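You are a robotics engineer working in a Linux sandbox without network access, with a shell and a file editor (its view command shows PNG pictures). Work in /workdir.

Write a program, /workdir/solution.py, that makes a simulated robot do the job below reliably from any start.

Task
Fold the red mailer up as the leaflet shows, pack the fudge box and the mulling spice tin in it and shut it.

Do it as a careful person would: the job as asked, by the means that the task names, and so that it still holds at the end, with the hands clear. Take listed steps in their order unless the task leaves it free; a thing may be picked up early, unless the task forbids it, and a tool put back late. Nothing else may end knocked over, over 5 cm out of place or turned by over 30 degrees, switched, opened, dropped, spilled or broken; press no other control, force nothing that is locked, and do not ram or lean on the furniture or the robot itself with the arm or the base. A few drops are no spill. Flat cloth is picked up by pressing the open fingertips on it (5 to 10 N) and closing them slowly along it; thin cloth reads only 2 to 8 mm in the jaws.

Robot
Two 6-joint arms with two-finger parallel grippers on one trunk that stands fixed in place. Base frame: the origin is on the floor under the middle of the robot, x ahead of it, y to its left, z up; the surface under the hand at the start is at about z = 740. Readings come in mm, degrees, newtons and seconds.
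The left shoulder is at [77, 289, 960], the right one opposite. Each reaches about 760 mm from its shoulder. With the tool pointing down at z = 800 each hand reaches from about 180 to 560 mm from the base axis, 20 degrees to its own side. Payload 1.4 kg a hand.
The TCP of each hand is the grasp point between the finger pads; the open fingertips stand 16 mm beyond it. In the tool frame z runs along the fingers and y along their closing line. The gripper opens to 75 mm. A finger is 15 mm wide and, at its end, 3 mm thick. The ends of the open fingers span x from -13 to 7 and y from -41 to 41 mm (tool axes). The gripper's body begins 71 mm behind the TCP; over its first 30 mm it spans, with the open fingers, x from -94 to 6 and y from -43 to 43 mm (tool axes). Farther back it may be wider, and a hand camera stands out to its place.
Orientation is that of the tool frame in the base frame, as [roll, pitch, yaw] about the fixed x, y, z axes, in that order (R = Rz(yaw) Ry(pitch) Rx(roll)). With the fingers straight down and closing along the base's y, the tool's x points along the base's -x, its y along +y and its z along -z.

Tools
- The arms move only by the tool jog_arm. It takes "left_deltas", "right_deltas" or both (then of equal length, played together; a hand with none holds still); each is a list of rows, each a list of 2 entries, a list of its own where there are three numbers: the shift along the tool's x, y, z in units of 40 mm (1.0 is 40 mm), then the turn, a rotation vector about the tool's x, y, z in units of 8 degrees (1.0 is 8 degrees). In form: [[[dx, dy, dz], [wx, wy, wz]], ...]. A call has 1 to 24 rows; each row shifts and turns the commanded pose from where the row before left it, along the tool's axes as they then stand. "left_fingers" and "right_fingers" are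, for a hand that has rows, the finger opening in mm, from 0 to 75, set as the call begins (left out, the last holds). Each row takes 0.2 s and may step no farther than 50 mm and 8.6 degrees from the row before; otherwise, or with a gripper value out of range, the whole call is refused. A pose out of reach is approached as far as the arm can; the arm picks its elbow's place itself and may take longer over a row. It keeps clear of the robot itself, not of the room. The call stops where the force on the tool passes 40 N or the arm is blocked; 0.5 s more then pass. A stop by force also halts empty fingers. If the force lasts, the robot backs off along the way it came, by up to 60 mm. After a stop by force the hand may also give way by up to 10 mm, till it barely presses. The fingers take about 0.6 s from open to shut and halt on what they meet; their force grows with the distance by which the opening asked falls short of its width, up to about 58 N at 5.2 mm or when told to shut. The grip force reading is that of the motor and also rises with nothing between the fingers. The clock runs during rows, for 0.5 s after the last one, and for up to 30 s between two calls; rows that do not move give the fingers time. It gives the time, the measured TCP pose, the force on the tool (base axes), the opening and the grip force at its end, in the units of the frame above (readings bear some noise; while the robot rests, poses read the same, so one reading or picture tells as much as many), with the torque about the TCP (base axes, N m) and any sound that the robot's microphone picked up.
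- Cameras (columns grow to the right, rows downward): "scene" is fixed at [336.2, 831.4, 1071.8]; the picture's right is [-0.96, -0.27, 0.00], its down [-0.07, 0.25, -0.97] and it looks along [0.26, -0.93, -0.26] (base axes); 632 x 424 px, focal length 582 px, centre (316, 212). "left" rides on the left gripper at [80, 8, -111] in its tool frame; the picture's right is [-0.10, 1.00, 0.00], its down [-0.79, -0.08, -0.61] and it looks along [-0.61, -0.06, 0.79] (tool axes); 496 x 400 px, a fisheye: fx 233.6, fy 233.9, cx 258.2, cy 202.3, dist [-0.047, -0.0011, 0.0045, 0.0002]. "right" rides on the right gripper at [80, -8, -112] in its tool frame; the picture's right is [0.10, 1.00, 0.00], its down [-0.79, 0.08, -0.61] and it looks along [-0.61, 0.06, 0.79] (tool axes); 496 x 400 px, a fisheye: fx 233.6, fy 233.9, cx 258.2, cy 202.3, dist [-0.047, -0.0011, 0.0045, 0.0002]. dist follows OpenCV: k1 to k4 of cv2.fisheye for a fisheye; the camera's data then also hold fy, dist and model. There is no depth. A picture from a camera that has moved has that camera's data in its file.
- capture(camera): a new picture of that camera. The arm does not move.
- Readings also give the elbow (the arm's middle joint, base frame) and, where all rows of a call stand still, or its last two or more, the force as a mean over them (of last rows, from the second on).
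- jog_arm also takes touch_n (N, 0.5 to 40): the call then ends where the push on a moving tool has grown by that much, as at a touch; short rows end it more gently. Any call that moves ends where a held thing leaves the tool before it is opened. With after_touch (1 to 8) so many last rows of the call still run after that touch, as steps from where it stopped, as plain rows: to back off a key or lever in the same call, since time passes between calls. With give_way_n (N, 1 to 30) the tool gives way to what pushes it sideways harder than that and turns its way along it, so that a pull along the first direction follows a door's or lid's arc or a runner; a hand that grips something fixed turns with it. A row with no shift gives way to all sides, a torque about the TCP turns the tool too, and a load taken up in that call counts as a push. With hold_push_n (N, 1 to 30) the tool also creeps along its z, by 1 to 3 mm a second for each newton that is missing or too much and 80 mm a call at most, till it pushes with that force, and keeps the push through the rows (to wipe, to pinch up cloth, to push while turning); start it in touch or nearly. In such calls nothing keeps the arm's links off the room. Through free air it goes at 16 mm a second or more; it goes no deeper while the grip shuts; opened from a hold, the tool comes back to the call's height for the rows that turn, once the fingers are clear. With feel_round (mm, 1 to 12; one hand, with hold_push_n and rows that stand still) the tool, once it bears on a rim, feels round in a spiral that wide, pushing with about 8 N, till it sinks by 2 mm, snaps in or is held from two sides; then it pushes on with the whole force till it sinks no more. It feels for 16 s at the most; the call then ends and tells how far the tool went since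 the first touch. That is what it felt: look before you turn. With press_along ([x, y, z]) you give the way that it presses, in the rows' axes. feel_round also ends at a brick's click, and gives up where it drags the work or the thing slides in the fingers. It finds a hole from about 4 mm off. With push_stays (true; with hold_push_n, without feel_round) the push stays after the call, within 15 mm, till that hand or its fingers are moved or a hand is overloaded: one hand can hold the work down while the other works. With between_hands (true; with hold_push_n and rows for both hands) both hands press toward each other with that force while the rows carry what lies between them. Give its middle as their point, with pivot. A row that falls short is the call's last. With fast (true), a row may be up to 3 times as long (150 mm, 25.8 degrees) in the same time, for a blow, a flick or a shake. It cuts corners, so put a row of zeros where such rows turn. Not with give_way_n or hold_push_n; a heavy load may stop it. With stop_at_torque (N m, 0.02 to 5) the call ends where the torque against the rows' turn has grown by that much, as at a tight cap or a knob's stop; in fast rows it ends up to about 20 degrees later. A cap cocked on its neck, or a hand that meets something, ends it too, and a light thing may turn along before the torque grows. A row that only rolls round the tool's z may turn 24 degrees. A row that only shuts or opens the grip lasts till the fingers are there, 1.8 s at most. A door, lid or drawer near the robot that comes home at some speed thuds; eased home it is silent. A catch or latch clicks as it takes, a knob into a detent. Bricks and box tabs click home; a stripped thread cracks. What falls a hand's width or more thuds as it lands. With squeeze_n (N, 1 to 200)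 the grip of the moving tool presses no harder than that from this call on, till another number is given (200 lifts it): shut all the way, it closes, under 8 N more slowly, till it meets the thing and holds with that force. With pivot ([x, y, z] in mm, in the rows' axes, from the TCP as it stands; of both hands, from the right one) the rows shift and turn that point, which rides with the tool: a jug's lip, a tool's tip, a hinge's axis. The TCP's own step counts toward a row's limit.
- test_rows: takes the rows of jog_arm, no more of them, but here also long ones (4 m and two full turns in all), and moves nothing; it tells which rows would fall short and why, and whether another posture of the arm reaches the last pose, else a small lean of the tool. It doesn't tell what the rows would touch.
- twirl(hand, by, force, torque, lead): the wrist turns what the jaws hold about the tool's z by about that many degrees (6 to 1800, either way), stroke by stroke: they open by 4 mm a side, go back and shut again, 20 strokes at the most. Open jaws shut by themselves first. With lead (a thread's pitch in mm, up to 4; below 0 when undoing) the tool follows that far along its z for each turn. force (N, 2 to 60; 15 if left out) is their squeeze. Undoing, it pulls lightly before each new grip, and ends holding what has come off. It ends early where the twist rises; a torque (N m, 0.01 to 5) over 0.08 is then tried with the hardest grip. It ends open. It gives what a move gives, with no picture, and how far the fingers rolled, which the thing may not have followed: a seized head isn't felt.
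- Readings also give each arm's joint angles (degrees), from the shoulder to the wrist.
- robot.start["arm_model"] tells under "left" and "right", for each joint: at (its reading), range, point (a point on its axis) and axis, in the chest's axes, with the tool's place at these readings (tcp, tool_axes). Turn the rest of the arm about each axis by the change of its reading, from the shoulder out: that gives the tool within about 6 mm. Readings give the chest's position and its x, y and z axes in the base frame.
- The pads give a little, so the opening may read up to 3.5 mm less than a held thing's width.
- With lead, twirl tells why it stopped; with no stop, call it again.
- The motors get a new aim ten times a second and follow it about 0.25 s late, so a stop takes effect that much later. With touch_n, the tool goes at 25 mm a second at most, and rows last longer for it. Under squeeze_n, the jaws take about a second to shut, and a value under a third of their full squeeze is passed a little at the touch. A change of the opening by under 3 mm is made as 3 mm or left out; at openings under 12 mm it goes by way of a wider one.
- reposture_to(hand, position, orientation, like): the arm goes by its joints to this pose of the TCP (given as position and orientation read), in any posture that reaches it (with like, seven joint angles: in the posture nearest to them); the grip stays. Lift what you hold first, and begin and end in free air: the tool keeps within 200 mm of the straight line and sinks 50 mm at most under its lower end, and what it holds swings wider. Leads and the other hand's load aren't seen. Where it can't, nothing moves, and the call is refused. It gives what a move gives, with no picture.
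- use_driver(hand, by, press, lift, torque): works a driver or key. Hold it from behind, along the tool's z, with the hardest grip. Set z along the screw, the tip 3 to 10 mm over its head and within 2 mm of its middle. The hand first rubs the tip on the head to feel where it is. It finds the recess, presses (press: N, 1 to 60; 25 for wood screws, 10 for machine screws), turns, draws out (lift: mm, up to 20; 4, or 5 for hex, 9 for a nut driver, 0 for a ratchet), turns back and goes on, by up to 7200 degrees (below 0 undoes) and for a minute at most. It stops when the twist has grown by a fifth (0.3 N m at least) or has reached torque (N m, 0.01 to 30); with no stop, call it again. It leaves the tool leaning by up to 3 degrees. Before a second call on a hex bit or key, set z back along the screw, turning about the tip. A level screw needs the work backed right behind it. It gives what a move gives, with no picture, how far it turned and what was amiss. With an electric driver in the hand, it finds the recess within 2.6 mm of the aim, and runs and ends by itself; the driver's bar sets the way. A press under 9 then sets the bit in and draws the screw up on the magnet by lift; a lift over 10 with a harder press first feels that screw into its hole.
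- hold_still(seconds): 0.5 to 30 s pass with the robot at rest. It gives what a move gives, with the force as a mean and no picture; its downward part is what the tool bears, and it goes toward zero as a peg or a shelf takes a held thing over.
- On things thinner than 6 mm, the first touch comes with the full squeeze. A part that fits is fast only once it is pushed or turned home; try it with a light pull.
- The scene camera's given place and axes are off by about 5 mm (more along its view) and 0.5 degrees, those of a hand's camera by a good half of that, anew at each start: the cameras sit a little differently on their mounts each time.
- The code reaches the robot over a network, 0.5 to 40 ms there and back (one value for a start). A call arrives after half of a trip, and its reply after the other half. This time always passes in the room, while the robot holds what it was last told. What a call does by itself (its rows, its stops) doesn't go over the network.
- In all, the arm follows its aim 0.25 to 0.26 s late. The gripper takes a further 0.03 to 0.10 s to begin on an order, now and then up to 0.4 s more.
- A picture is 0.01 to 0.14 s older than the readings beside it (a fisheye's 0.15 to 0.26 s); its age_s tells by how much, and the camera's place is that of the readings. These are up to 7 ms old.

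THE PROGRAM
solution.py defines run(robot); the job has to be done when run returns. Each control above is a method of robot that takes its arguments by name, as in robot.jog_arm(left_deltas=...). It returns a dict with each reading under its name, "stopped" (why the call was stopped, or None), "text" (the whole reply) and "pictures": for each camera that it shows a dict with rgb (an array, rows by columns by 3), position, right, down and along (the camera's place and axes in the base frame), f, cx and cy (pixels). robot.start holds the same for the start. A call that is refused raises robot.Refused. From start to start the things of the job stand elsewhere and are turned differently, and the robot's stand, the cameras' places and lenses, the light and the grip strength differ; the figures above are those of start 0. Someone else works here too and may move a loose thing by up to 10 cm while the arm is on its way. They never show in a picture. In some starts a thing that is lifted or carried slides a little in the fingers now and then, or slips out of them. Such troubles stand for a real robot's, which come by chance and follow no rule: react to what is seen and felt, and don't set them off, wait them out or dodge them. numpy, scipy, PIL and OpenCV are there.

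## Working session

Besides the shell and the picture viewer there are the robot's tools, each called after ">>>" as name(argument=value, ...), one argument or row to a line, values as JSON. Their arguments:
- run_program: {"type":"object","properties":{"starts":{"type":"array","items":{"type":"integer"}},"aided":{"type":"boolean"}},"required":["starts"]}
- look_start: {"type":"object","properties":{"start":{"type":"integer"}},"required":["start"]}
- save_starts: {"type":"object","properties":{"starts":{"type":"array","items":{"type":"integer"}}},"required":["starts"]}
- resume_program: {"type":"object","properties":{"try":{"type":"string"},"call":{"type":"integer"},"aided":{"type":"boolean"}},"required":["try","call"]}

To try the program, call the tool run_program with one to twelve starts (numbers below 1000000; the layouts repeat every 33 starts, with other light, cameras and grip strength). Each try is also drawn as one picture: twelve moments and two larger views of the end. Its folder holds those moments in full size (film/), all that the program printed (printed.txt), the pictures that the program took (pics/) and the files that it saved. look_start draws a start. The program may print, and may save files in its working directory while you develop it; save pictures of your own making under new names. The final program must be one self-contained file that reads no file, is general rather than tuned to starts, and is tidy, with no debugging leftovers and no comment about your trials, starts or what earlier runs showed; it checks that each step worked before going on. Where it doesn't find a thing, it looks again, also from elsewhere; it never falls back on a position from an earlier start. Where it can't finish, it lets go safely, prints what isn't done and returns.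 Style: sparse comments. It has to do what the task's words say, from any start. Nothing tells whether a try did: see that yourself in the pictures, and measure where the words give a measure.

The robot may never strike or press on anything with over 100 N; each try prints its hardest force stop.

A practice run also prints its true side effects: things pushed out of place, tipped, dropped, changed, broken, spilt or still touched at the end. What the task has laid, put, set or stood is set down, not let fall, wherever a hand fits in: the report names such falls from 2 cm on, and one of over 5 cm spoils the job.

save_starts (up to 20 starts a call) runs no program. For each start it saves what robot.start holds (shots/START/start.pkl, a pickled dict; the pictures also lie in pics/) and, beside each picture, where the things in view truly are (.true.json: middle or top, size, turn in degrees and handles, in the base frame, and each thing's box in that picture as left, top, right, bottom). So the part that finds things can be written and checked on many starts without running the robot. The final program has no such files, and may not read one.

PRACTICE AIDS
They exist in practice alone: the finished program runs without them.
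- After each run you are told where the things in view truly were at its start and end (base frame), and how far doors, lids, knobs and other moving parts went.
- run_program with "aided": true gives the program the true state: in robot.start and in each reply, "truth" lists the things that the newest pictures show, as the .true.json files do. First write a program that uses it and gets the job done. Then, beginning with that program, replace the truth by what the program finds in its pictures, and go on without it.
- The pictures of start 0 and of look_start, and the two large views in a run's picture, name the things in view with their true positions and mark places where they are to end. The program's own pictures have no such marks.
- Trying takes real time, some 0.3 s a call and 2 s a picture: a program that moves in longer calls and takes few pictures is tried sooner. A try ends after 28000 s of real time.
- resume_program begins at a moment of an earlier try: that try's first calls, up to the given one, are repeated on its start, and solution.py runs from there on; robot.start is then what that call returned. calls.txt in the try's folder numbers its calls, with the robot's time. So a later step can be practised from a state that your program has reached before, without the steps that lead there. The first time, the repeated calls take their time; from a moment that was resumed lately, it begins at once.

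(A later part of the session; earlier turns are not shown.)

```bash
cd /workdir && cat src/f_items.py
```

```text
# ---------------------------------------------------------------- the loose things

WORK_BLANK = planar(385, -155, 5)
DRAG_SPOTS = [(s * x, y) for s in (-1, 1) for x, y in ((114, -86), (114, 86), (106, 185), (190, 0))]
MIDDLE = np.array([0, 45, 3.])
OUTLOOKS = [(340, 250, 30), (300, 420, 5), (460, 400, 30), (300, 150, 5), (440, 180, 35)]  # x, y, tilt
SURE = 3.2


def stroke(h, points, camera, edge):
    """Poses that take the fingertip through these points, as far as the table and the arm's room go."""
    poses, balls = [], []
    for p in points:
        azimuth, far = bearing(h, p)
        P = put(p, facing(azimuth + 180 + camera, azimuth, np.clip((far - 420) / 3.5, 0, 40)))
        q, margin = inverse(h, P)
        b = arm_balls(h, q, 0)
        if margin < 8 or stand_gap(h, b) < 15 or p[0] < edge + 15:
            break
        poses.append(P)
        balls.append(b)
    return poses, balls


def level_way(h, G, start, spot, yaws):
    """Poses that carry a thing just over the table to a spot, turned to whichever yaw suits the arm best."""
    ways = []
    for yaw, round_about in product(yaws, (0, 360)):
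        by = wrap(yaw - yaw_of(start))
        by -= np.sign(by) * round_about
        way = [raised(planar(*(start[:2, 3] + (spot - start[:2, 3]) * t), yaw_of(start) + by * t * t) @ G, 12)
               for t in np.linspace(0, 1, 12)]
        ways.append((min(min(inverse(h, P)[1] for P in way[2:]), 25) - abs(by) / 100, way))
    return max(ways, key=lambda way: way[0])[1]


def opening_for(item):
    return item['size'][1] + (13 if item['floor'] > TABLE else 27)


class Clearer(Mover):
    """Finds the things on the table and lays them out for the work."""

    def __init__(self, robot):
        super().__init__(robot)
        self.edges, self.hand_for = [], {}

    def glance(self, h):
        found = self.eye.look(h)
        view = self.eye.view
        if found and (edge := near_edge(view)) is not None:
            self.edges.append(edge)
            self.eye.table_edge = np.median(self.edges)
        for name in ITEMS:
            self.spot(view, name)

    def spot(self, view, name):
        """Keeps the best sighting of a thing on the table; tells whether that is a sure one."""
        def plausible(p):
            x, y, _ = apply(inv(self.B), p)
            return self.eye.table_edge - 40 < p[0] < 715 and (abs(x) > 100 or abs(y) > 65 or self.angles['back wall'] < 45)

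        item, doubt = find_item(view, name, plausible), self.lying.get(name, {'doubt': 9})['doubt']
        if item and item['doubt'] < doubt + .2:
            self.lying[name], doubt = item, item['doubt']
        return doubt < SURE

    def look_out(self, h, x, y, tilt):
        P = put([x, SIDE[h] * y, TABLE + 170], facing(180, 0, tilt))
        if self.room(h, P, 75, self.obstacles()) > 20:
            self.travel(h, P, 75)

    def survey(self):
        """Finds everything, and learns from the blank where the hands truly are."""
        for h in HANDS:
            self.glance(h)
        self.rest(*HANDS)
        for h in HANDS:
            target = np.clip(apply(self.B, MIDDLE), [330, -150, 0], [450, 150, 999])
            azimuth = bearing(h, target)[0]
            for camera, aside, tilt, far in ((70, 0, 15, 120), (0, 60, 40, 130), (-70, -30, 30, 110)):
                P = put(target, facing(azimuth + 180 + SIDE[h] * camera, azimuth - SIDE[h] * aside, tilt), (20, 0, far))
                if self.room(h, P, 75, self.obstacles()) > 30:
                    self.travel(h, P, 75)
                    self.glance(h)
            self.look_out(h, *OUTLOOKS[0])
            self.glance(h)
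        if self.eye.P[62, 62] > 3 ** 2:
            raise Trouble('the mailer is not found')
        for name, item in list(self.lying.items()):
            if item['doubt'] > SURE:
                self.search(name, 'left' if item['pose'][1, 3] > 0 else 'right')
        self.hand_for = dict(zip(sorted(ITEMS, key=lambda name: -self.place_of(name)[1, 3]), HANDS))

    def search(self, name, first):
        """Looks for a thing from one place after another."""
        for h, (x, y, tilt) in product((first, OTHER[first]), OUTLOOKS):
            with suppress(Trouble):
                self.look_out(h, x, y, tilt)
                if self.spot(View(self.hands, h), name):
                    break
        self.rest(*HANDS)

    def place_of(self, name):
        if name not in self.lying:
            self.search(name, self.hand_for.get(name, 'left'))
        if name not in self.lying:
            raise Trouble('the %s is not found' % name)
        return self.lying[name]['pose']

    def grasp_for(self, h, item):
        """The squarest grasp across the thing for which the arm has room, in the thing's frame."""
        points, best = self.obstacles(), (-99, None)
        own = (np.abs(apply(inv(item['pose']), points)) < np.multiply(item['size'], [.5, .5, 1]) + 1).all(1)
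        points = np.r_[points[~own & (points[:, 2] > item['floor'] + item['size'][2] + 3)], np.zeros((1, 3))]
        heights, least = ((5, 30, 60), -4) if item['floor'] > TABLE else ((25, 60), 15)
        for camera, along, across in product((0, 180), (0, 12, -12, 24, -24, 36, -36), (0, 7, -7)):
            G = put([0, 0, max(4 + abs(along) / 12 + abs(across) / 3, item['size'][2] - 22)], tilted(camera, along, across))
            room = min(self.room(h, raised(item['pose'] @ G, z), opening_for(item), points) for z in heights)
            merit = min(room, 24) - abs(along) / 4 - abs(across) / 2
            if room > least and inverse(h, item['pose'] @ G)[1] > 5 and merit > best[0]:
                best = merit, G
        return best[1]

    def find_near(self, view, name, place):
        return find_item(view, name, lambda p: norm((p - place)[:2]) < 170)

    def close_look(self, h, name, P):
        """Tells whether the thing still lies where it was thought to."""
        self.travel(h, P, 75)
        was = self.lying[name]['pose']
        item = self.find_near(View(self.hands, h), name, was[:3, 3])
        report_item(self, name, item) #dev
        if not item:
            del self.lying[name]
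            return False
        self.lying[name] = item
        item['pose'] = item['pose'] @ pose(R=rot('z', 180 * (abs(wrap(yaw_of(item['pose']) - yaw_of(was))) > 90)))
        return norm(gap(was, item['pose'])[:2]) < 20 and norm(gap(was, item['pose'])[3:]) < 15

    def rake(self, h, name):
        """Draws a thing that lies too far for a grasp nearer with the fingertips."""
        p = self.place_of(name)[:3, 3]
        azimuth, far = bearing(h, p)
        out = rot('z', azimuth)[:, 0]
        if not self.close_look(h, name, put(p + 70 * UP - max(40, far - 580) * out, facing(azimuth + 180, azimuth, 44))):
            return
        item = self.lying[name]
        depth = (np.array(item['size'][:2]) / 2 / (np.abs(out @ item['pose'][:3, :2]) + 1e-6)).min()
        P = max((put(item['pose'][:3, 3] + out * (depth + 22) + 9 * UP, facing(azimuth + camera, azimuth, tilt))
                 for camera, tilt in ((180, 42), (125, 48), (-125, 48), (100, 52), (-100, 52))),
                key=lambda P: min(inverse(h, raised(P, 25))[1], 4))
        self.travel(h, raised(pose(-out * 50) @ P, 45), 0)
        self.hands.move(**{h: [raised(P, 25), P, pose(-out * 125) @ P]}, step=14)
        self.hands.move(**{h: raised(pose(-out * 115) @ P, 55)})
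        item['pose'] = pose(-out * 110) @ item['pose']

    def holds(self, h, width):
        return abs(self.hands.arm[h].width - width + 1) < 4.5

    def carry(self, h, way, item):
        """Tells whether the thing got to the end of the way; if it is held up, it is taken back and set down."""
        hands, start, arrived = self.hands, self.hands.arm[h].goal, False
        hands.carrying = True
        with suppress(Trouble):
            arrived = hands.move(**{h: way})
        hands.carrying = False
        held = self.holds(h, item['size'][1])
        if held and not arrived:
            passed = np.argmin([norm(gap(P, hands.arm[h].now())) for P in way])
            hands.move(**{h: way[:passed][::-1] + [raised(start, 12), start]})
        return arrived and held

    def pick(self, h, name):
        """Takes hold of a thing; gives the grasp in its frame and the thing."""
        for height in (60, 60, 100, 45, 80, 60, 120, 45, 80):
            place, in_tray = self.place_of(name), self.lying[name]['floor'] > TABLE
            G = self.grasp_for(h, self.lying[name])
            if G is None and in_tray:
                break
            if G is None:
                self.rake(h, name)
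            elif self.close_look(h, name, raised(place @ G, height + 25 * in_tray)):
                item = self.lying[name]
                P = item['pose'] @ G
                self.hands.move(**{h: [raised(P, 28 + 45 * in_tray), P]}, fingers={h: opening_for(item)}, step=16)
                self.hands.settle(h, within=2)
                self.hands.grip(h, 0, wait=9, squeeze_n=ITEMS[name]['squeeze'])
                show(self, 'picked', [h]) #dev
                if self.holds(h, item['size'][1]):
                    return G, self.lying.pop(name)
                self.hands.grip(h, opening_for(item), squeeze_n=200)
                self.hands.move(**{h: raised(P, 60 + 25 * in_tray)})
        raise Trouble('the %s cannot be picked up' % name)

    def set_aside(self, name):
        """Lays a thing at the side of the table, clear of the folding."""
        h, card = self.hand_for[name], apply(self.B, card_dots({}))[:, :2]
        spot = next((np.array([400, SIDE[h] * y]) for y in (480, 510, 540) if norm(card - [400, SIDE[h] * y], axis=1).min() > 80),
                    np.array([400, SIDE[h] * 560]))
        for _ in range(4):
            G, item = self.pick(h, name)
            way = level_way(h, G, item['pose'], spot, (0, 180))
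            if min(inverse(h, P)[1] for P in way[2:]) < 5:
                way = level_way(h, G, item['pose'], spot, range(0, 360, 30))
            if self.carry(h, way, item):
                self.hands.move(**{h: raised(way[-1], -13)}, step=7)
            self.hands.grip(h, 75, squeeze_n=200)
            place = self.hands.arm[h].now() @ inv(G)
            self.lying[name] = dict(item, pose=planar(*place[:2, 3], yaw_of(place)))
            P = raised(self.hands.arm[h].goal, 60)
            self.hands.move(**{h: P})
            self.close_look(h, name, P)
            if norm(self.place_of(name)[:2, 3] - spot) < 35:
                return self.rest(h)
        raise Trouble('the %s cannot be set aside' % name)

    def set_both_aside(self):
        for name in ITEMS:
            if abs(self.place_of(name)[1, 3]) < 445:
                self.set_aside(name)

    def drag(self, goal, press=8):
        """Drags the flat blank toward a pose under two fingertips."""
        hands, B = self.hands, self.B
        by, middle = wrap(yaw_of(goal) - yaw_of(B)), apply(B, MIDDLE)
        shift = apply(goal, MIDDLE) - middle
        count = int(max(norm(shift) / 25, abs(by) / 8)) + 1
        course = [pose(middle + shift * t, rot('z', by * t)) @ pose(-middle) @ B for t in np.arange(count + 1)[:9] / count]
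        ways = {h: [] for h in HANDS}
        for h, spot in product(HANDS, DRAG_SPOTS):
            points = [apply(M, (*spot, 3)) for M in course]
            poses, balls = max((stroke(h, points, a, self.eye.table_edge) for a in (0, -50, 50, -100, 100)),
                               key=lambda option: len(option[0]))
            ways[h].append((np.array(spot), poses, balls))
        plans = []
        for (a, left, left_balls), (b, right, right_balls) in product(ways['left'], ways['right']):
            n = 0
            while n < min(len(left), len(right)) and norm(a - b) > 200 and ball_gap(left_balls[n], right_balls[n]) > 30:
                n += 1
            plans.append((n - norm((a + b) / 2 - MIDDLE[:2]) / 60 + norm(a - b) / 1000 - 99 * (n < 2), dict(left=left[:n], right=right[:n]), a, b))
        merit, way, a, b = max(plans, key=lambda plan: plan[0])
        say('drag', a, b, len(way['left']), 'of', count + 1) #dev
        if merit < -50:
            raise Trouble('the blank cannot be moved')
        for h in HANDS:
            with suppress(Trouble):
                self.travel(h, raised(way[h][0], 45), 0)
        if any(norm(gap(hands.arm[h].goal, raised(way[h][0], 45))) > 1 for h in HANDS):
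            self.rest(*HANDS)
            for h in HANDS:
                self.travel(h, raised(way[h][0], 45), 0)
        if not self.eye.look('right') or norm(gap(B, self.B)[:2]) > 15:
            return
        hands.move(**{h: [raised(w[0], 8), raised(w[0], -1)] for h, w in way.items()}, step=12, wait=0)
        hands.move(force={h: (-press * UP, TIP) for h in way})
        pushes = {h: (press * (.55 * np.array([unit(apply(Q, TIP) - apply(P, TIP)) for P, Q in zip(w, w[1:])]) - UP), TIP)
                  for h, w in way.items()}
        hands.move(**{h: w[1:] for h, w in way.items()}, force=pushes, step=22)
        self.eye.moved(14, 6, course[len(way['left']) - 1])
        hands.move(**{h: [raised(hands.arm[h].now(), z) for z in (3, 40, 100)] for h in way})
        if not self.eye.look('right') | self.eye.look('left'):
            self.eye.moved(80, 180)
            self.rest(*HANDS)
            if not self.eye.look('right') | self.eye.look('left'):
                self.inspect('right')

    def lay_out_blank(self):
        """Draws the blank clear of whatever stands behind it, turns it there and slides it to the working place."""
        for _ in range(16):
            off, middle = gap(self.B, WORK_BLANK), apply(self.B, MIDDLE)
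            if norm(off[:2]) < 14 and abs(off[5]) < 6:
                return self.rest('left')
            if abs(off[5]) < 25:
                self.drag(WORK_BLANK)
            else:
                yaw = yaw_of(self.B) if middle[0] > 400 else yaw_of(WORK_BLANK)
                self.drag(planar(365, -90, yaw) @ pose(-MIDDLE * [1, 1, 0]))
        raise Trouble('the blank does not get to the working place')
```

View /workdir/runs/086_start53/film.png

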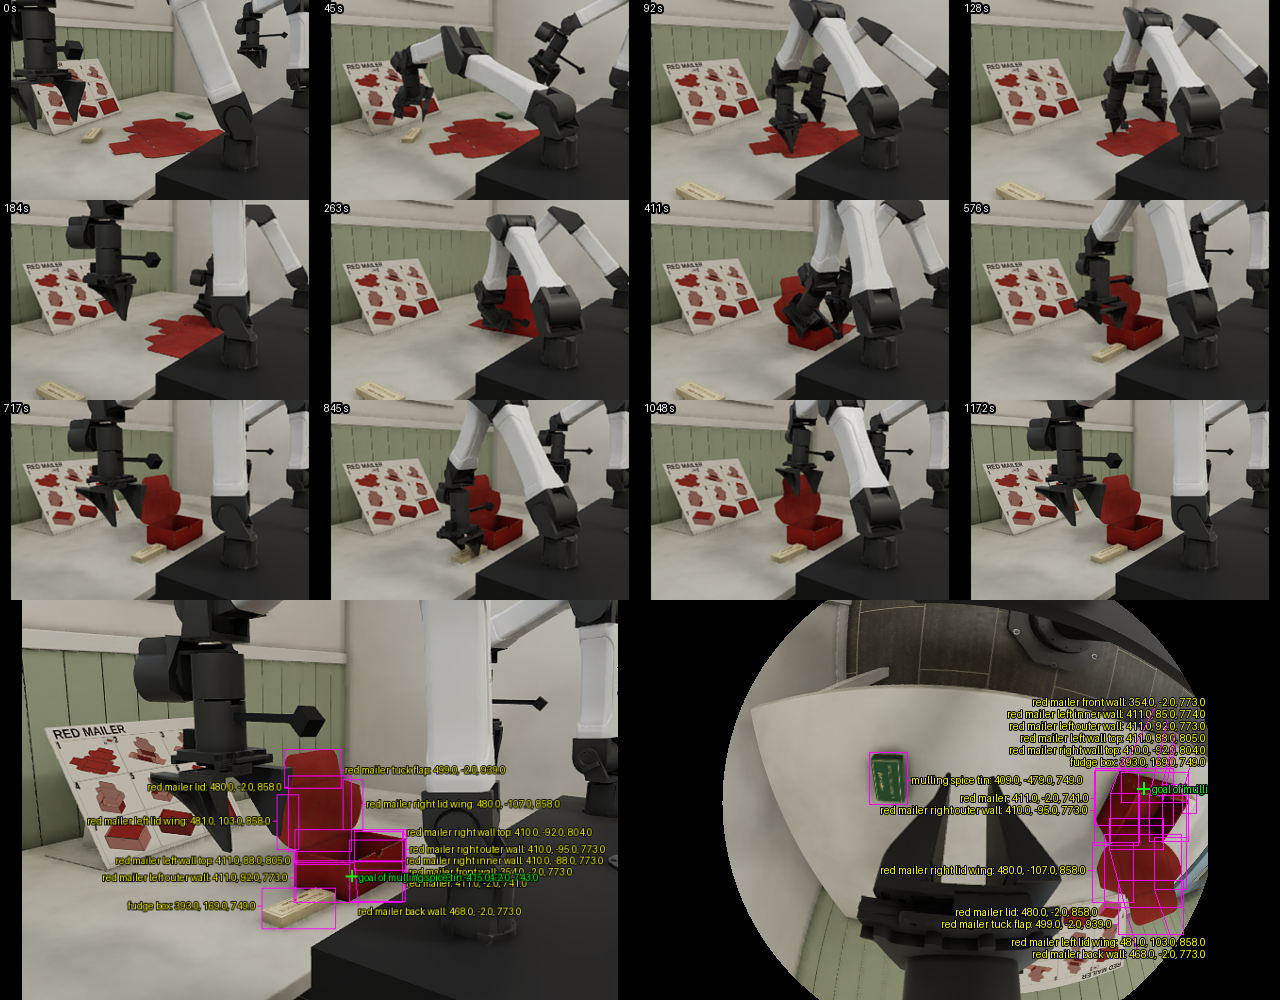

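```bash
cd /workdir && sed -n 1,110p src/h_lid.py
```

```text
# ---------------------------------------------------------------- packing and shutting

TRAY_VIEWS = [((10, -12, 105), (0, 0, 9)), ((105, -12, 150), (0, 0, 9)), ((0, -20, 125), (-90, 0, 12)), ((-20, -12, 105), (0, -15, 15))]
LID = ('lid', 'tuck flap')
TUCK_REST = 54
WING_WAY = [  # the wing's angle, place of the pushing fingertip along and before the lid, opening
    (15, 120, 8, 12), (35, 115, 24, 29), (55, 106, 34, 39), (75, 95, 40, 45), (95, 80, 41, 46), (115, 65, 38, 43),
    (135, 54, 30, 35), (150, 48, 22, 26), (165, 45, 13, 15)]
SHUT_WAY = [  # lid, tuck flap, push toward the hinge
    (35, 94, 3), (38, 102, 2.8), (42, 110, 2.5), (47, 116, 2.2), (52, 116, 2), (61, 116, 2), (69, 114, 2)]
PRESS_WAY = [(79, 62, 3, 3), (85, 62, 3, 4), (91, 62, 3, 6), (91, 62, 3, 12)]  # lid, opening, the hand's tilt, push


def fingertip(k, opening):
    """Tool point of the finger on the tuck flap (0) or on the lid (1)."""
    return np.array([0, (.5 - k) * opening, 16])


def pinch_way(tilt):
    return rot('x', tilt) @ tilted(0, -12, 0)


class Packer(Folder):
    """Packs the tray and shuts its lid."""

    def __init__(self, robot):
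        super().__init__(robot)
        self.packed = {}

    def find_near(self, view, name, place):
        """By the tray a thing may also lie in it, on the other thing or against a wall."""
        if not self.locked or norm((place - self.B[:3, 3])[:2]) > 170:
            return super().find_near(view, name, place)
        for other in self.packed.values():
            over = lambda p: (np.abs(apply(inv(self.B @ other['place']), p)) < np.divide(other['size'], 2) + 6)[:2].all()
            if item := find_item(view, name, over, TABLE + 3 + other['size'][2]):
                return item
        return find_item(view, name, lambda p: norm((p - place)[:2]) < 200, TABLE + 3)

    def look_into_tray(self, h, name):
        for p, way in TRAY_VIEWS:
            with suppress(Trouble):
                self.reach(h, mirrored(OUT[h], p, way), 75)
            self.eye.look(h)
            item = self.find_near(self.eye.view, name, self.B[:3, 3])
            report_item(self, name, item) #dev
            if item and item['doubt'] < 3.6:
                return dict(item, place=inv(self.B) @ item['pose'])

    def stowed(self, item):
        return (np.abs(apply(inv(self.B) @ item['pose'], item_corners(item['size']))) < [97, 67, 66]).all()

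    def put_in(self, h, name):
        """Lays a thing in the middle of the tray; tells whether it stayed in the fingers all the way."""
        below = list(self.packed.values())
        s, floor = OUT[h], 3 + sum(item['size'][2] for item in below)
        x, y = np.clip(below[0]['place'][:2, 3], [-30, -16], [30, 8]) if below else (0, 3)
        G, item = self.pick(h, name)
        P, width, from_table = self.hands.arm[h].goal, item['size'][1], item['floor'] == TABLE
        R = rot('z', 180 * ((s * G if from_table else inv(self.B) @ item['pose'])[0, 0] < 0))
        tilt = 9 - np.degrees(R[1] @ G[:3, 2])  # the hand leans away from the lid
        M, high = pose([x, y, floor + width * abs(tilt) / 115], rot('x', tilt) @ R), 25 if self.stowed(item) else 88 - floor
        Q, beside = M @ G, self.B @ pose([s * 200 - x, -20, 0]) @ M
        if from_table:
            way = level_way(h, G, item['pose'], beside[:2, 3], [yaw_of(beside)]) + [raised(beside @ G, high)]
        else:
            way = [raised(P, 25 if self.stowed(item) else 75)]
        carried = self.carry(h, way + [self.B @ raised(Q, high), self.B @ raised(Q, 25)], item)
        show(self, 'above', [h]) #dev
        if carried:
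            self.hands.settle(h, within=2)
            self.go(h, raised(Q, -1), step=6)
            show(self, 'down', [h]) #dev
            carried = self.holds(h, width)
        self.hands.grip(h, width + 7, squeeze_n=200)
        P = self.aim(h)
        self.go(h, [raised(P, 30), raised(P, max(35, 120 - P[2, 3]))])
        self.eye.moved(2, 1)
        return carried

    def pack(self, name):
        """A thing that has slipped out of the fingers is taken up again and laid properly."""
        h = self.hand_for[name]
        for tries in range(6):
            laid = False
            with suppress(Trouble):
                laid = name in self.lying and self.put_in(h, name)
            item = self.look_into_tray(h, name)
            if item and self.stowed(item) and (laid or tries > 1):
                self.lying.pop(name, None)
                self.packed[name] = item
                return self.rest(h)
            if item:
                self.lying[name] = item
            self.place_of(name)
        raise Trouble('the %s does not get into the mailer' % name)

    def pack_both(self):
        self.rest(*HANDS)
        for name in ITEMS:
            if name not in self.packed:
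                self.pack(name)

    def tuck_grasp(self, h, lid=None, tuck=None):
        s, angles = OUT[h], self.angles
        M = self.panel('tuck flap', lid=angles['lid'] if lid is None else lid,
                       tuck_flap=angles['tuck flap'] if tuck is None else tuck)
        z = -unit([s * .92, .39, 0])
```

```bash
cd /workdir && awk '/CHECKPOINT fold_right_side/{f=1} f' runs/086_start53/log.txt | cut -c1-230 | head -50; sed -n 298,345p runs/086_start53/calls.txt | cut -c1-200
```

```text
CHECKPOINT fold_right_side 086_start53 297 t=495 cpu=34 {'cap': (61, 48), 'jog': (230, 742), 'rep': (6, 16)} [404 -1 -90] B=89? F=90 lbe=90 lfe=90 li=89 lo=90 lt=90 L=-12? rbe=90 rfe=90 ri=88 ro=90 rt=91
[301] item fudge [395 479 -177] e1.6 18 z0 off[9 -2 1]
[305] picked  l:[-479 -12 1] e[2 -1 -3] w41.0 g10 |  | [0.4 6.5 0.0]
   ! 306 ['heard: thud', 'stopped in row 24 (left hand): the held thing left the tool;'] [0 1 0] [0 1 -1]
[308] above   l:[-171 -15 95] e[0 0 0] w0.0 g4 |  | [0.4 6.5 0.0]
[312] look l ok 143/1/154 s0 d[-1.3 0.4 0.1 0.0 0.0 0.0]  | [0.6 5.2 0.0]
[312] item fudge [390 161 89] e4.0 18 z3 off[-4 8 -1]
[314] look l ok 265/4/284 s4 d[0.4 0.1 0.9 -0.1 -0.2 0.1]  | [1.0 5.5 0.0]
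[314] item fudge [390 163 89] e1.9 18 z3 off[-2 8 -1]
[317] item fudge [392 162 90] e1.7 18 z3 off[-3 6 0]
[321] picked  l:[-163 -13 6] e[0 1 -1] w40.8 g12 |  | [1.1 5.4 -0.1]
[322] above   l:[-162 -12 7] e[1 1 0] w40.8 g12 |  | [1.1 5.4 -0.1]
[327] look l ok 151/1/164 s1 d[-0.5 0.7 0.8 0.0 -0.2 0.1]  | [2.1 4.7 -0.3]
[327] item fudge [392 162 89] e3.9 18 z3 off[-2 6 -1]
[329] look l ok 228/3/240 s3 d[1.0 -0.1 0.4 -0.1 0.0 0.1]  | [2.1 5.3 -0.4]
[329] item fudge [391 163 91] e1.8 18 z3 off[-1 7 1]
[332] item fudge [393 161 90] e1.8 18 z3 off[-3 5 0]
[334] picked  l:[-162 -12 4] e[0 0 -3] w41.3 g8 |  | [2.1 5.1 -0.4]
[335] above   l:[-163 -13 5] e[-1 -1 -2] w41.3 g7 |  | [2.1 5.1 -0.4]
[340] look l ok 184/1/204 s3 d[-0.7 1.1 1.1 0.0 0.2 -0.1]  | [3.2 4.7 -0.2]
[340] item fudge [392 163 89] e4.0 18 z3 off[-2 5 -1]
[342] look l ok 270/1/284 s3 d[0.9 -0.6 -0.1 0.0 0.0 0.1]  | [2.9 5.1 -0.3]
[342] item fudge [388 162 89] e1.9 18 z3 off[-3 9 -1]
[345] item fudge [393 161 90] e1.8 18 z3 off[-4 4 0]
[348] picked  l:[-160 -12 7] e[0 1 0] w40.8 g10 |  | [2.9 5.0 -0.3]
[349] above   l:[-160 -10 7] e[0 2 0] w40.8 g10 |  | [2.9 5.0 -0.3]
[354] look l ok 181/1/198 s1 d[-1.2 0.2 0.4 0.0 0.1 -0.1]  | [3.0 4.0 -0.2]
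[354] item fudge [392 158 89] e3.9 18 z3 off[-7 6 -1]
[356] look l ok 234/1/252 s2 d[0.3 -0.5 -0.2 0.0 0.0 0.0]  | [2.6 4.2 -0.2]
[356] item fudge [392 163 91] e1.9 18 z3 off[-2 6 1]
[359] item fudge [394 161 90] e1.8 18 z3 off[-4 4 0]
[363] picked  l:[-160 -11 6] e[0 1 -1] w41.3 g7 |  | [2.6 4.1 -0.3]
[364] above   l:[-161 -12 7] e[-1 0 0] w41.3 g6 |  | [2.6 4.1 -0.3]
[369] look l ok 183/0/191 s1 d[-0.3 0.6 0.3 -0.1 0.0 0.0]  | [3.1 3.7 -0.3]
[369] item fudge [394 165 89] e4.0 18 z3 off[-2 4 -2]
[371] look l ok 226/2/240 s3 d[0.2 -0.7 -0.1 0.1 -0.1 0.0]  | [2.7 3.8 -0.3]
[371] item fudge [393 165 91] e2.0 18 z3 off[-2 5 0]
[374] item fudge [392 160 89] e1.7 18 z3 off[-6 6 -2]
[379] picked  l:[-161 -15 6] e[-1 -1 -1] w41.0 g10 |  | [2.7 3.7 -0.4]
[380] above   l:[-160 -16 5] e[-1 -1 -2] w41.0 g9 |  | [2.7 3.7 -0.4]
[385] look l ok 223/0/240 s1 d[-0.4 0.6 0.2 0.0 0.1 -0.1]  | [3.1 3.4 -0.3]
[385] item fudge [391 159 89] e3.9 18 z3 off[-8 5 -1]
[387] look l ok 250/3/257 s2 d[0.3 -0.5 -0.2 0.0 0.0 0.0]  | [2.7 3.5 -0.3]
[387] item fudge [391 165 91] e1.9 18 z3 off[-2 5 1]
TROUBLE the fudge box does not get into the mailer Traceback (most recent call last):
  File "solution.py", line 2161, in carry_out
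    return step(job)
  File "solution.py", line 1950, in pack_both
    self.pack(name)
    ~~~~~~~~~^^^^^^
298 497.8 s jog_arm
299 500.5 s jog_arm
300 502.3 s jog_arm
301 502.4 s capture
302 504.4 s jog_arm
303 505.3 s jog_arm
304 506.0 s jog_arm
305 510.6 s jog_arm
306 517.2 s jog_arm
307 518.0 s reposture_to
308 518.7 s reposture_to
309 520.6 s jog_arm
310 521.8 s jog_arm
311 523.6 s jog_arm
312 523.6 s capture
313 525.7 s jog_arm
314 525.7 s capture
315 532.9 s jog_arm
316 538.3 s jog_arm
317 538.3 s capture
318 540.8 s jog_arm
319 541.5 s jog_arm
320 542.3 s jog_arm
321 545.8 s jog_arm
322 547.0 s jog_arm
323 548.8 s jog_arm
324 550.3 s jog_arm
325 556.8 s jog_arm
326 561.5 s jog_arm
327 561.6 s capture
328 563.5 s jog_arm
329 563.5 s capture
330 570.6 s jog_arm
331 575.9 s jog_arm
332 576.0 s capture
333 578.5 s jog_arm
334 582.0 s jog_arm
335 583.2 s jog_arm
336 584.9 s jog_arm
337 586.5 s jog_arm
338 593.0 s jog_arm
339 597.7 s jog_arm
340 597.7 s capture
341 599.7 s jog_arm
342 599.8 s capture
343 606.5 s jog_arm
344 611.2 s jog_arm
345 611.3 s capture
```

```bash
cd /workdir && cat src/a_core.py
```

```text
import re
from contextlib import suppress
from itertools import product

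import cv2
import numpy as np
from scipy.ndimage import map_coordinates
from scipy.optimize import least_squares
from scipy.spatial import ConvexHull
from scipy.spatial.transform import Rotation

HANDS = ('left', 'right')
SIDE = {'left': 1, 'right': -1}
OTHER = {'left': 'right', 'right': 'left'}
TABLE = 740.0
inv = np.linalg.inv
norm = np.linalg.norm


class Trouble(Exception):
    pass


# ---------------------------------------------------------------- geometry

def unit(v):
    v = np.asarray(v, float)
    return v / norm(v)


def pose(p=(0, 0, 0), R=None):
    M = np.eye(4)
    M[:3, 3] = p
    if R is not None:
        M[:3, :3] = R
    return M


def rot(axis, deg):
    c, s = np.cos(np.radians(deg)), np.sin(np.radians(deg))
    if axis == 'x':
        return np.array([[1, 0, 0], [0, c, -s], [0, s, c]])
    if axis == 'y':
        return np.array([[c, 0, s], [0, 1, 0], [-s, 0, c]])
    return np.array([[c, -s, 0], [s, c, 0], [0, 0, 1]])


def turn(v):
    return cv2.Rodrigues(np.radians(np.asarray(v, float)))[0]


def turn_of(R):
    return np.degrees(Rotation.from_matrix(R).as_rotvec())


def nudge(v):
    return pose(v[:3], turn(v[3:6]))


def gap(A, B):
    return np.r_[A[:3, :3].T @ (B[:3, 3] - A[:3, 3]), turn_of(A[:3, :3].T @ B[:3, :3])]


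def blend(A, B, t):
    return A @ nudge(gap(A, B) * t)


def apply(M, X):
    return np.asarray(X, float) @ M[:3, :3].T + M[:3, 3]


def planar(x, y, yaw):
    return pose([x, y, TABLE], rot('z', yaw))


def yaw_of(M):
    return np.degrees(np.arctan2(M[1, 0], M[0, 0]))


def wrap(a, period=360):
    return (a + period / 2) % period - period / 2


DOWN = np.diag([-1., 1., -1.])
TIP = (0, 0, 16)


def lean(azimuth, tilt, roll=0):
    """Fingers tilted from straight down toward the azimuth."""
    return rot('z', azimuth) @ rot('y', -tilt) @ DOWN @ rot('z', roll)


def facing(camera, azimuth=0, tilt=0):
    """The camera's side toward one azimuth, then the fingers tilted toward the other."""
    return lean(azimuth, tilt, azimuth + 180 - camera)


def put(p, R, point=TIP):
    """Tool pose that has the tool's point at p."""
    return pose(np.asarray(p, float) - R @ np.asarray(point, float), R)


# ---------------------------------------------------------------- kinematics

LOW = np.array([-148, -88, 2, -88, 2, -118.])
HIGH = np.array([173, 118, 175, 88, 178, 118.])
STIFFNESS = np.array([80, 80, 80, 10, 10, 10.])
UPPER, FORE, WRIST, HAND = 264.0, 252.2, 74.0, np.array([44, 0, 166.6])


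def links(h, q):
    """Points and axes of the six joints, and the TCP pose."""
    s = SIDE[h]
    R = rot('z', -s * q[0])
    a, b, c = np.radians([q[1], q[1] + q[2] - 13.76, q[1] + q[2] + q[3]])
    steps = np.array([[0, 0, 0], [20, 0, 0], [UPPER * np.sin(a), 0, UPPER * np.cos(a)],
                      [FORE * np.sin(b), 0, FORE * np.cos(b)], [WRIST * np.sin(c), 0, WRIST * np.cos(c)], [0, 0, 0]])
    points = np.array([60, 300 * s, 960.]) + np.cumsum(steps, 0) @ R.T
    P = R @ rot('y', np.degrees(c))
    H = P @ rot('x', -s * (q[4] - 90)) @ rot('z', -s * q[5])
    axes = np.array([[0, 0, -s], R[:, 1], R[:, 1], R[:, 1], -s * P[:, 0], -s * H[:, 2]])
    return points, axes, pose(points[5] + H @ HAND, H)


def forward(h, q):
    return links(h, q)[2]


def inverse(h, P):
    """Joint angles for a TCP pose, and how far they are from their limits."""
    s = SIDE[h]
    R = P[:3, :3]
    w = P[:3, 3] - R @ HAND - [60, 300 * s, 960.]
    yaw = np.degrees(np.arctan2(w[1], w[0]))
    z = R[:, 2] @ rot('z', yaw)
    pitch = np.degrees(np.arctan2(z[0], z[2])) % 360
    side = np.degrees(np.arcsin(np.clip(-z[1], -1, 1)))
    roll = yaw_of((rot('z', yaw) @ rot('y', pitch) @ rot('x', side)).T @ R)
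    out = np.hypot(w[0], w[1]) - 20 - WRIST * np.sin(np.radians(pitch))
    up = w[2] - WRIST * np.cos(np.radians(pitch))
    far = np.hypot(out, up)
    bend = np.arccos(np.clip((far ** 2 - UPPER ** 2 - FORE ** 2) / (2 * UPPER * FORE), -1, 1))
    q1 = np.degrees(np.arctan2(out, up) - np.arctan2(FORE * np.sin(bend), UPPER + FORE * np.cos(bend)))
    q2 = np.degrees(bend) + 13.76
    q = np.array([-s * yaw, q1, q2, pitch - q1 - q2, 90 - s * side, -s * roll])
    return q, min((q - LOW).min(), (HIGH - q).min(), (UPPER + FORE - far) / 2)


def torques(h, q, force, point=TIP):
    points, axes, P = links(h, q)
    return (np.cross(apply(P, point) - points, force) * axes).sum(1) / 1000


def weight_torques(h, q):
    points, axes, P = links(h, q)
    masses = ((1.2, points[1:3].mean(0), 2), (1.0, points[2:4].mean(0), 3), (1.3, apply(P, [-44, 0, -130]), 6))
    tau = np.zeros(6)
    for m, c, n in masses:
        d = c - points[:n]
        tau[:n] += 0.00981 * m * (d[:, 0] * axes[:n, 1] - d[:, 1] * axes[:n, 0])
    return tau


# ---------------------------------------------------------------- cameras

def camera_pose(pic):
    U, _, V = np.linalg.svd(np.column_stack([pic['right'], pic['down'], pic['along']]))
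    return pose(pic['position'], U @ V)


def distort(t, k):
    return 1 + t * t * (k[0] + t * t * (k[1] + t * t * (k[2] + t * t * k[3])))


def project(pic, C, X):
    Y = (np.asarray(X, float) - C[:3, 3]) @ C[:3, :3]
    if 'dist' in pic:
        r = np.hypot(Y[..., 0], Y[..., 1]) + 1e-9
        t = np.minimum(np.arctan2(r, Y[..., 2]), 1.6)
        k = t * distort(t, pic['dist']) / r
    else:
        k = 1 / np.maximum(Y[..., 2], 1e-3)
    return np.stack([pic['cx'] + pic['f'] * k * Y[..., 0], pic['cy'] + pic.get('fy', pic['f']) * k * Y[..., 1]], -1)


def rays(pic, C, uv):
    uv = np.asarray(uv, float)
    x, y = (uv[..., 0] - pic['cx']) / pic['f'], (uv[..., 1] - pic['cy']) / pic.get('fy', pic['f'])
    d = np.hypot(x, y) + 1e-9
    t = np.arctan(d)
    if 'dist' in pic:
        for _ in range(8):
            t = d / distort(t, pic['dist'])
    return np.stack([np.sin(t) * x / d, np.sin(t) * y / d, np.cos(t)], -1) @ C[:3, :3].T


def on_plane(pic, C, uv, z):
    v = rays(pic, C, uv)
    return C[:3, 3] + v * ((z - C[2, 3]) / v[..., 2])[..., None]


def sample(img, uv):
    return map_coordinates(img, [uv[..., 1], uv[..., 0]], order=1, mode='constant', cval=0)


def fingertip_pixel(pic, guess):
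    x0, y0 = int(guess[0]) - 20, int(guess[1]) - 20
    w = cv2.resize(pic['rgb'][y0:y0 + 50, x0:x0 + 40, 0].astype(np.float32), None, fx=4, fy=4,
                   interpolation=cv2.INTER_CUBIC)
    labels = cv2.connectedComponents((w < np.percentile(w[150:], 15) + 35).astype(np.uint8))[1]
    ys, xs = np.nonzero(labels == np.bincount(labels[-8:].ravel(), minlength=2)[1:].argmax() + 1)
    if not len(ys) or ys.min() < 25 or ys.min() > 150:
        return None
    y, x = ys.min(), xs[ys <= ys.min() + 1].mean()
    column = w[:, int(x)]
    light, dark = np.median(column[y - 24:y - 10]), np.median(column[y + 4:y + 14])
    y += 6
    while y > 0 and column[y] < (light + dark) / 2:
        y -= 1
    return np.array([x0 + (x + .5) / 4 - .5, y0 + (y + 1) / 4 - .5]) if light - dark > 45 else None


# ---------------------------------------------------------------- arms

# Joint offsets, camera on its mount, shoulder mount, give of the joints under load, backlash.
CAL_MEAN = np.r_[np.zeros(12), 3, 0, 0, 0, -.9, 0, .15, .06, .02, .3, .5, .3, .08, 0, 0, .15, .08, .1]
CAL_SPREAD = np.r_[1, 1.2, 1.2, 2.5, 2.5, 2.5, .4, .4, .8, .35, .35, .35, 10, 6, 3, .4, .7, .4,
                   .02, .03, .03, .15, .2, .02, .01, .01, .01, .08, .08, .01]


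class Arm:
    """Relates the motors' readings to where the hand truly is."""

    def __init__(self, h, start):
        self.h = h
        self.cal = CAL_MEAN.copy()
        self.read(start)
        self.aim = self.reading.copy()
        self.goal = self.pose()
        self.lens = start['pictures'][h]
        self.mount = inv(self.reading) @ camera_pose(self.lens)
        self.given_mount = self.mount.copy()
        self.tips, self.white = [], None
        self.drag = np.array([[.27, .85, .55, .5, .5, .45]] * 2)
        self.load = np.zeros(6)
        self.push = (np.zeros(3), TIP)

    def read(self, reply):
        h = self.h
        self.reading = pose(reply[h + '_position'],
                            Rotation.from_euler('xyz', reply[h + '_orientation'], degrees=True).as_matrix())
        self.q = inverse(h, self.reading)[0]
        self.width, self.grip = reply[h + '_width'], reply[h + '_grip_force']
        self.force = np.array(reply.get(h + '_mean force', reply[h + '_wrist_force']), float)

    def pose(self, q=None, cal=None, load=0):
        q = self.q if q is None else q
        c = self.cal if cal is None else cal
        tau = weight_torques(self.h, q) - load
        P = forward(self.h, q + c[:6] + c[18:24] * tau + c[24:30] * np.tanh(tau / .1))
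        shoulder = np.array([60, 300 * SIDE[self.h], 920.])
        return pose(shoulder + c[12:15], turn(c[15:18])) @ pose(-shoulder) @ P

    def now(self):
        return self.pose(load=self.load)

    def miss(self, point=TIP):
        return apply(self.goal, point) - apply(self.now(), point)

    def softness(self, point=TIP):
        """Millimetres that the point gives for each newton."""
        J = np.array([torques(self.h, self.q, d, point) for d in np.eye(3)])
        return 1000 * (J / STIFFNESS) @ J.T

    def camera(self, q=None, cal=None, load=None):
        c = self.cal if cal is None else cal
        return self.pose(q, c, self.load if load is None else load) @ self.mount @ nudge(c[6:12])

    def solve(self, P, load=0):
        Q = P
        for _ in range(3):
            q, margin = inverse(self.h, Q)
            Q = forward(self.h, q) @ inv(self.pose(q, load=load)) @ P
        return inverse(self.h, Q)

    def sight_tips(self, pic):
        """The open fingertips in the picture fix the camera's place on its mount."""
        X = np.array([[5.2, s * (self.width / 2 + 1.8), 16] for s in (-1, 1)])
        seen = [fingertip_pixel(pic, u) for u in project(pic, self.given_mount, X)]
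        if self.width < 70 or any(u is None for u in seen):
            return
        fit = least_squares(lambda v: np.r_[(project(pic, pose(v) @ self.given_mount, X) - seen).ravel(), v / 8],
                            np.zeros(3))
        if fit.cost < 2:
            self.tips.append(fit.x)
            self.mount = pose(np.median(self.tips, 0)) @ self.given_mount


class Hands:
    """Moves both arms along true poses, making up for the joints' friction and softness."""

    def __init__(self, robot):
        self.robot = robot
        self.arm = {h: Arm(h, robot.start) for h in HANDS}
        self.reply = robot.start
        self.clicks, self.carrying = 0, False

    def take(self, reply):
        self.reply = reply
        self.clicks += reply['text'].count('click')
        for arm in self.arm.values():
            arm.read(reply)
        return reply

    def picture(self, name):
        return self.robot.capture(camera=name)['pictures'][name]

    def move(self, left=None, right=None, force=None, fingers=None, step=30, spin=7, wait=1, **options):
        """left, right: a pose or a list of them. force: {hand: (force or one per pose, tool point)} to exert."""
        ways = {h: list(w) if isinstance(w, list) else [w] for h, w in zip(HANDS, (left, right)) if w is not None}
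        force = force or {}
        for h in force:
            ways.setdefault(h, [self.arm[h].goal])
        count = max(map(len, ways.values()))
        ways = {h: [self.arm[h].goal] + w + w[-1:] * (count - len(w)) for h, w in ways.items()}
        poses, marks = {h: [] for h in ways}, []
        for i in range(count):
            gaps = [gap(w[i], w[i + 1]) for w in ways.values()]
            n = max(1, int(np.ceil(max(max(norm(g[:3]) / step, norm(g[3:]) / spin) for g in gaps) - 1e-6)))
            marks += [i - 1 + (j + 1) / n for j in range(n)]
            for h, w in ways.items():
                poses[h] += [blend(w[i], w[i + 1], (j + 1) / n) for j in range(n)]
        aims, heading = {}, {}
        for h in poses:
            pushes, point = force.get(h, (np.zeros(3), TIP))
            pushes = np.atleast_2d(pushes)
            pushes = np.column_stack([np.interp(marks, range(len(pushes)), f) for f in pushes.T])
            aims[h], heading[h] = self.aims_for(h, poses[h], pushes, point)
        if not self.send(aims, wait, fingers or {}, options):
            return False
        for h in poses:
            arm = self.arm[h]
            arm.goal = poses[h][-1]
            if not arm.load.any():
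                lag = (inverse(h, arm.aim)[0] - arm.q) * heading[h]
                for j in np.nonzero(heading[h] * (lag < 2.5))[0]:
                    k = int(heading[h][j] > 0)
                    arm.drag[k, j] += .6 * (np.clip(lag[j], .1, 1.6) - arm.drag[k, j])
        return True

    def grip(self, h, opening, wait=4, **options):
        """Sets the fingers while the arm keeps its aim."""
        return self.send({h: [self.arm[h].aim]}, wait, {h: opening}, options)

    def aims_for(self, h, poses, pushes, point):
        arm = self.arm[h]
        q_at, aims, heading = arm.q.copy(), [], np.zeros(6)
        for P, push in zip(poses, pushes):
            q, margin = arm.solve(P)
            load = torques(h, q, push, point)
            if load.any():
                q, margin = arm.solve(P, load)
            if margin < -3:
                raise Trouble('a pose is out of the %s arm\'s reach' % h)
            moving = np.abs(q - q_at) > .08
            heading = np.sign(q - q_at) * moving
            q_at = np.where(moving, q, q_at)
            q = q + heading * np.where(heading > 0, arm.drag[1], arm.drag[0]) + np.degrees(load / STIFFNESS)
            q = np.clip(q, LOW + .5, HIGH - .5)
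            q[2] = max(q[2], 17)
            aims.append(forward(h, q))
        arm.load, arm.push = load, (push, point)
        return aims, heading

    def send(self, aims, wait, fingers, options):
        for h, opening in fingers.items():
            options[h + '_fingers'] = float(np.clip(opening, 0, 75))
            aims.setdefault(h, [self.arm[h].aim] * len(next(iter(aims.values()))))
        rows = {h: [] for h in aims}
        last = {h: self.arm[h].aim for h in aims}
        for i in range(len(next(iter(aims.values())))):
            gaps = [gap(last[h], aims[h][i]) for h in aims]
            n = int(np.ceil(max(max(norm(g[:3]) / 48, norm(g[3:]) / 8.4, 1e-6) for g in gaps)))
            for h in aims:
                rows[h] += [blend(last[h], aims[h][i], (j + 1) / n) for j in range(n)]
                last[h] = aims[h][i]
        rows = {h: r + r[-1:] * wait for h, r in rows.items()}
        count = len(next(iter(rows.values())))
        for first in range(0, count, 24):
            for h in rows:
                arm, deltas = self.arm[h], []
                for P in rows[h][first:first + 24]:
                    g = gap(arm.aim, P)
                    deltas.append([(g[:3] / 40).tolist(), (g[3:] / 8).tolist()])
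                    arm.aim = P
                options[h + '_deltas'] = deltas
            try:
                reply = self.take(self.robot.jog_arm(**options))
            except self.robot.Refused as refusal:
                for h in rows:
                    self.anchor(h)
                    self.arm[h].goal = self.arm[h].now()
                raise Trouble('a move was refused (%s)' % refusal)
            if slip := not self.carrying and re.search(r'stopped in row (\d+).*left the tool', reply['text']):
                rest = {h: rows.get(h, [arm.aim] * count)[first + int(slip[1]) - 1:] for h, arm in self.arm.items()}
                for h in HANDS:
                    self.anchor(h)
                return self.send(rest, 0, {}, options)
            short = [h for h in rows if h + ' hand out of reach' in reply['text']]
            if reply['stopped'] or short:
                for h in HANDS if reply['stopped'] else short:
                    arm = self.arm[h]
                    self.anchor(h)
                    arm.load, arm.push = np.zeros(6), (np.zeros(3), TIP)
                    arm.goal = arm.now()
                return False
        return True

    def anchor(self, h):
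        """After a call that was cut short the aim is set anew to where the arm stands."""
        self.arm[h].aim = self.arm[h].reading.copy()
        with suppress(self.robot.Refused):
            self.take(self.robot.reposture_to(hand=h, position=self.reply[h + '_position'],
                                              orientation=self.reply[h + '_orientation']))

    def settle(self, *hands, within=1.0, point=TIP):
        """Repeats the last goal till the fingertips are there."""
        for _ in range(4):
            off = [h for h in hands if norm(self.arm[h].miss(point)) > within]
            if not off or not self.move(**{h: self.arm[h].goal for h in off}, wait=0):
                break

    def insist(self, h, along, point=TIP, within=1.0, most=14, tries=4):
        """Pushes harder or less along these directions till the fingertip is at its goal."""
        arm, along = self.arm[h], np.atleast_2d(along)
        for _ in range(tries):
            miss = along @ arm.miss(point)
            if norm(miss) < within:
                return True
            push = arm.push[0] + np.linalg.solve(along @ arm.softness(point) @ along.T, miss) @ along
            if not self.move(force={h: (push * min(1, most / norm(push)), point)}):
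                return False
        return norm(along @ arm.miss(point)) < 2 * within
```

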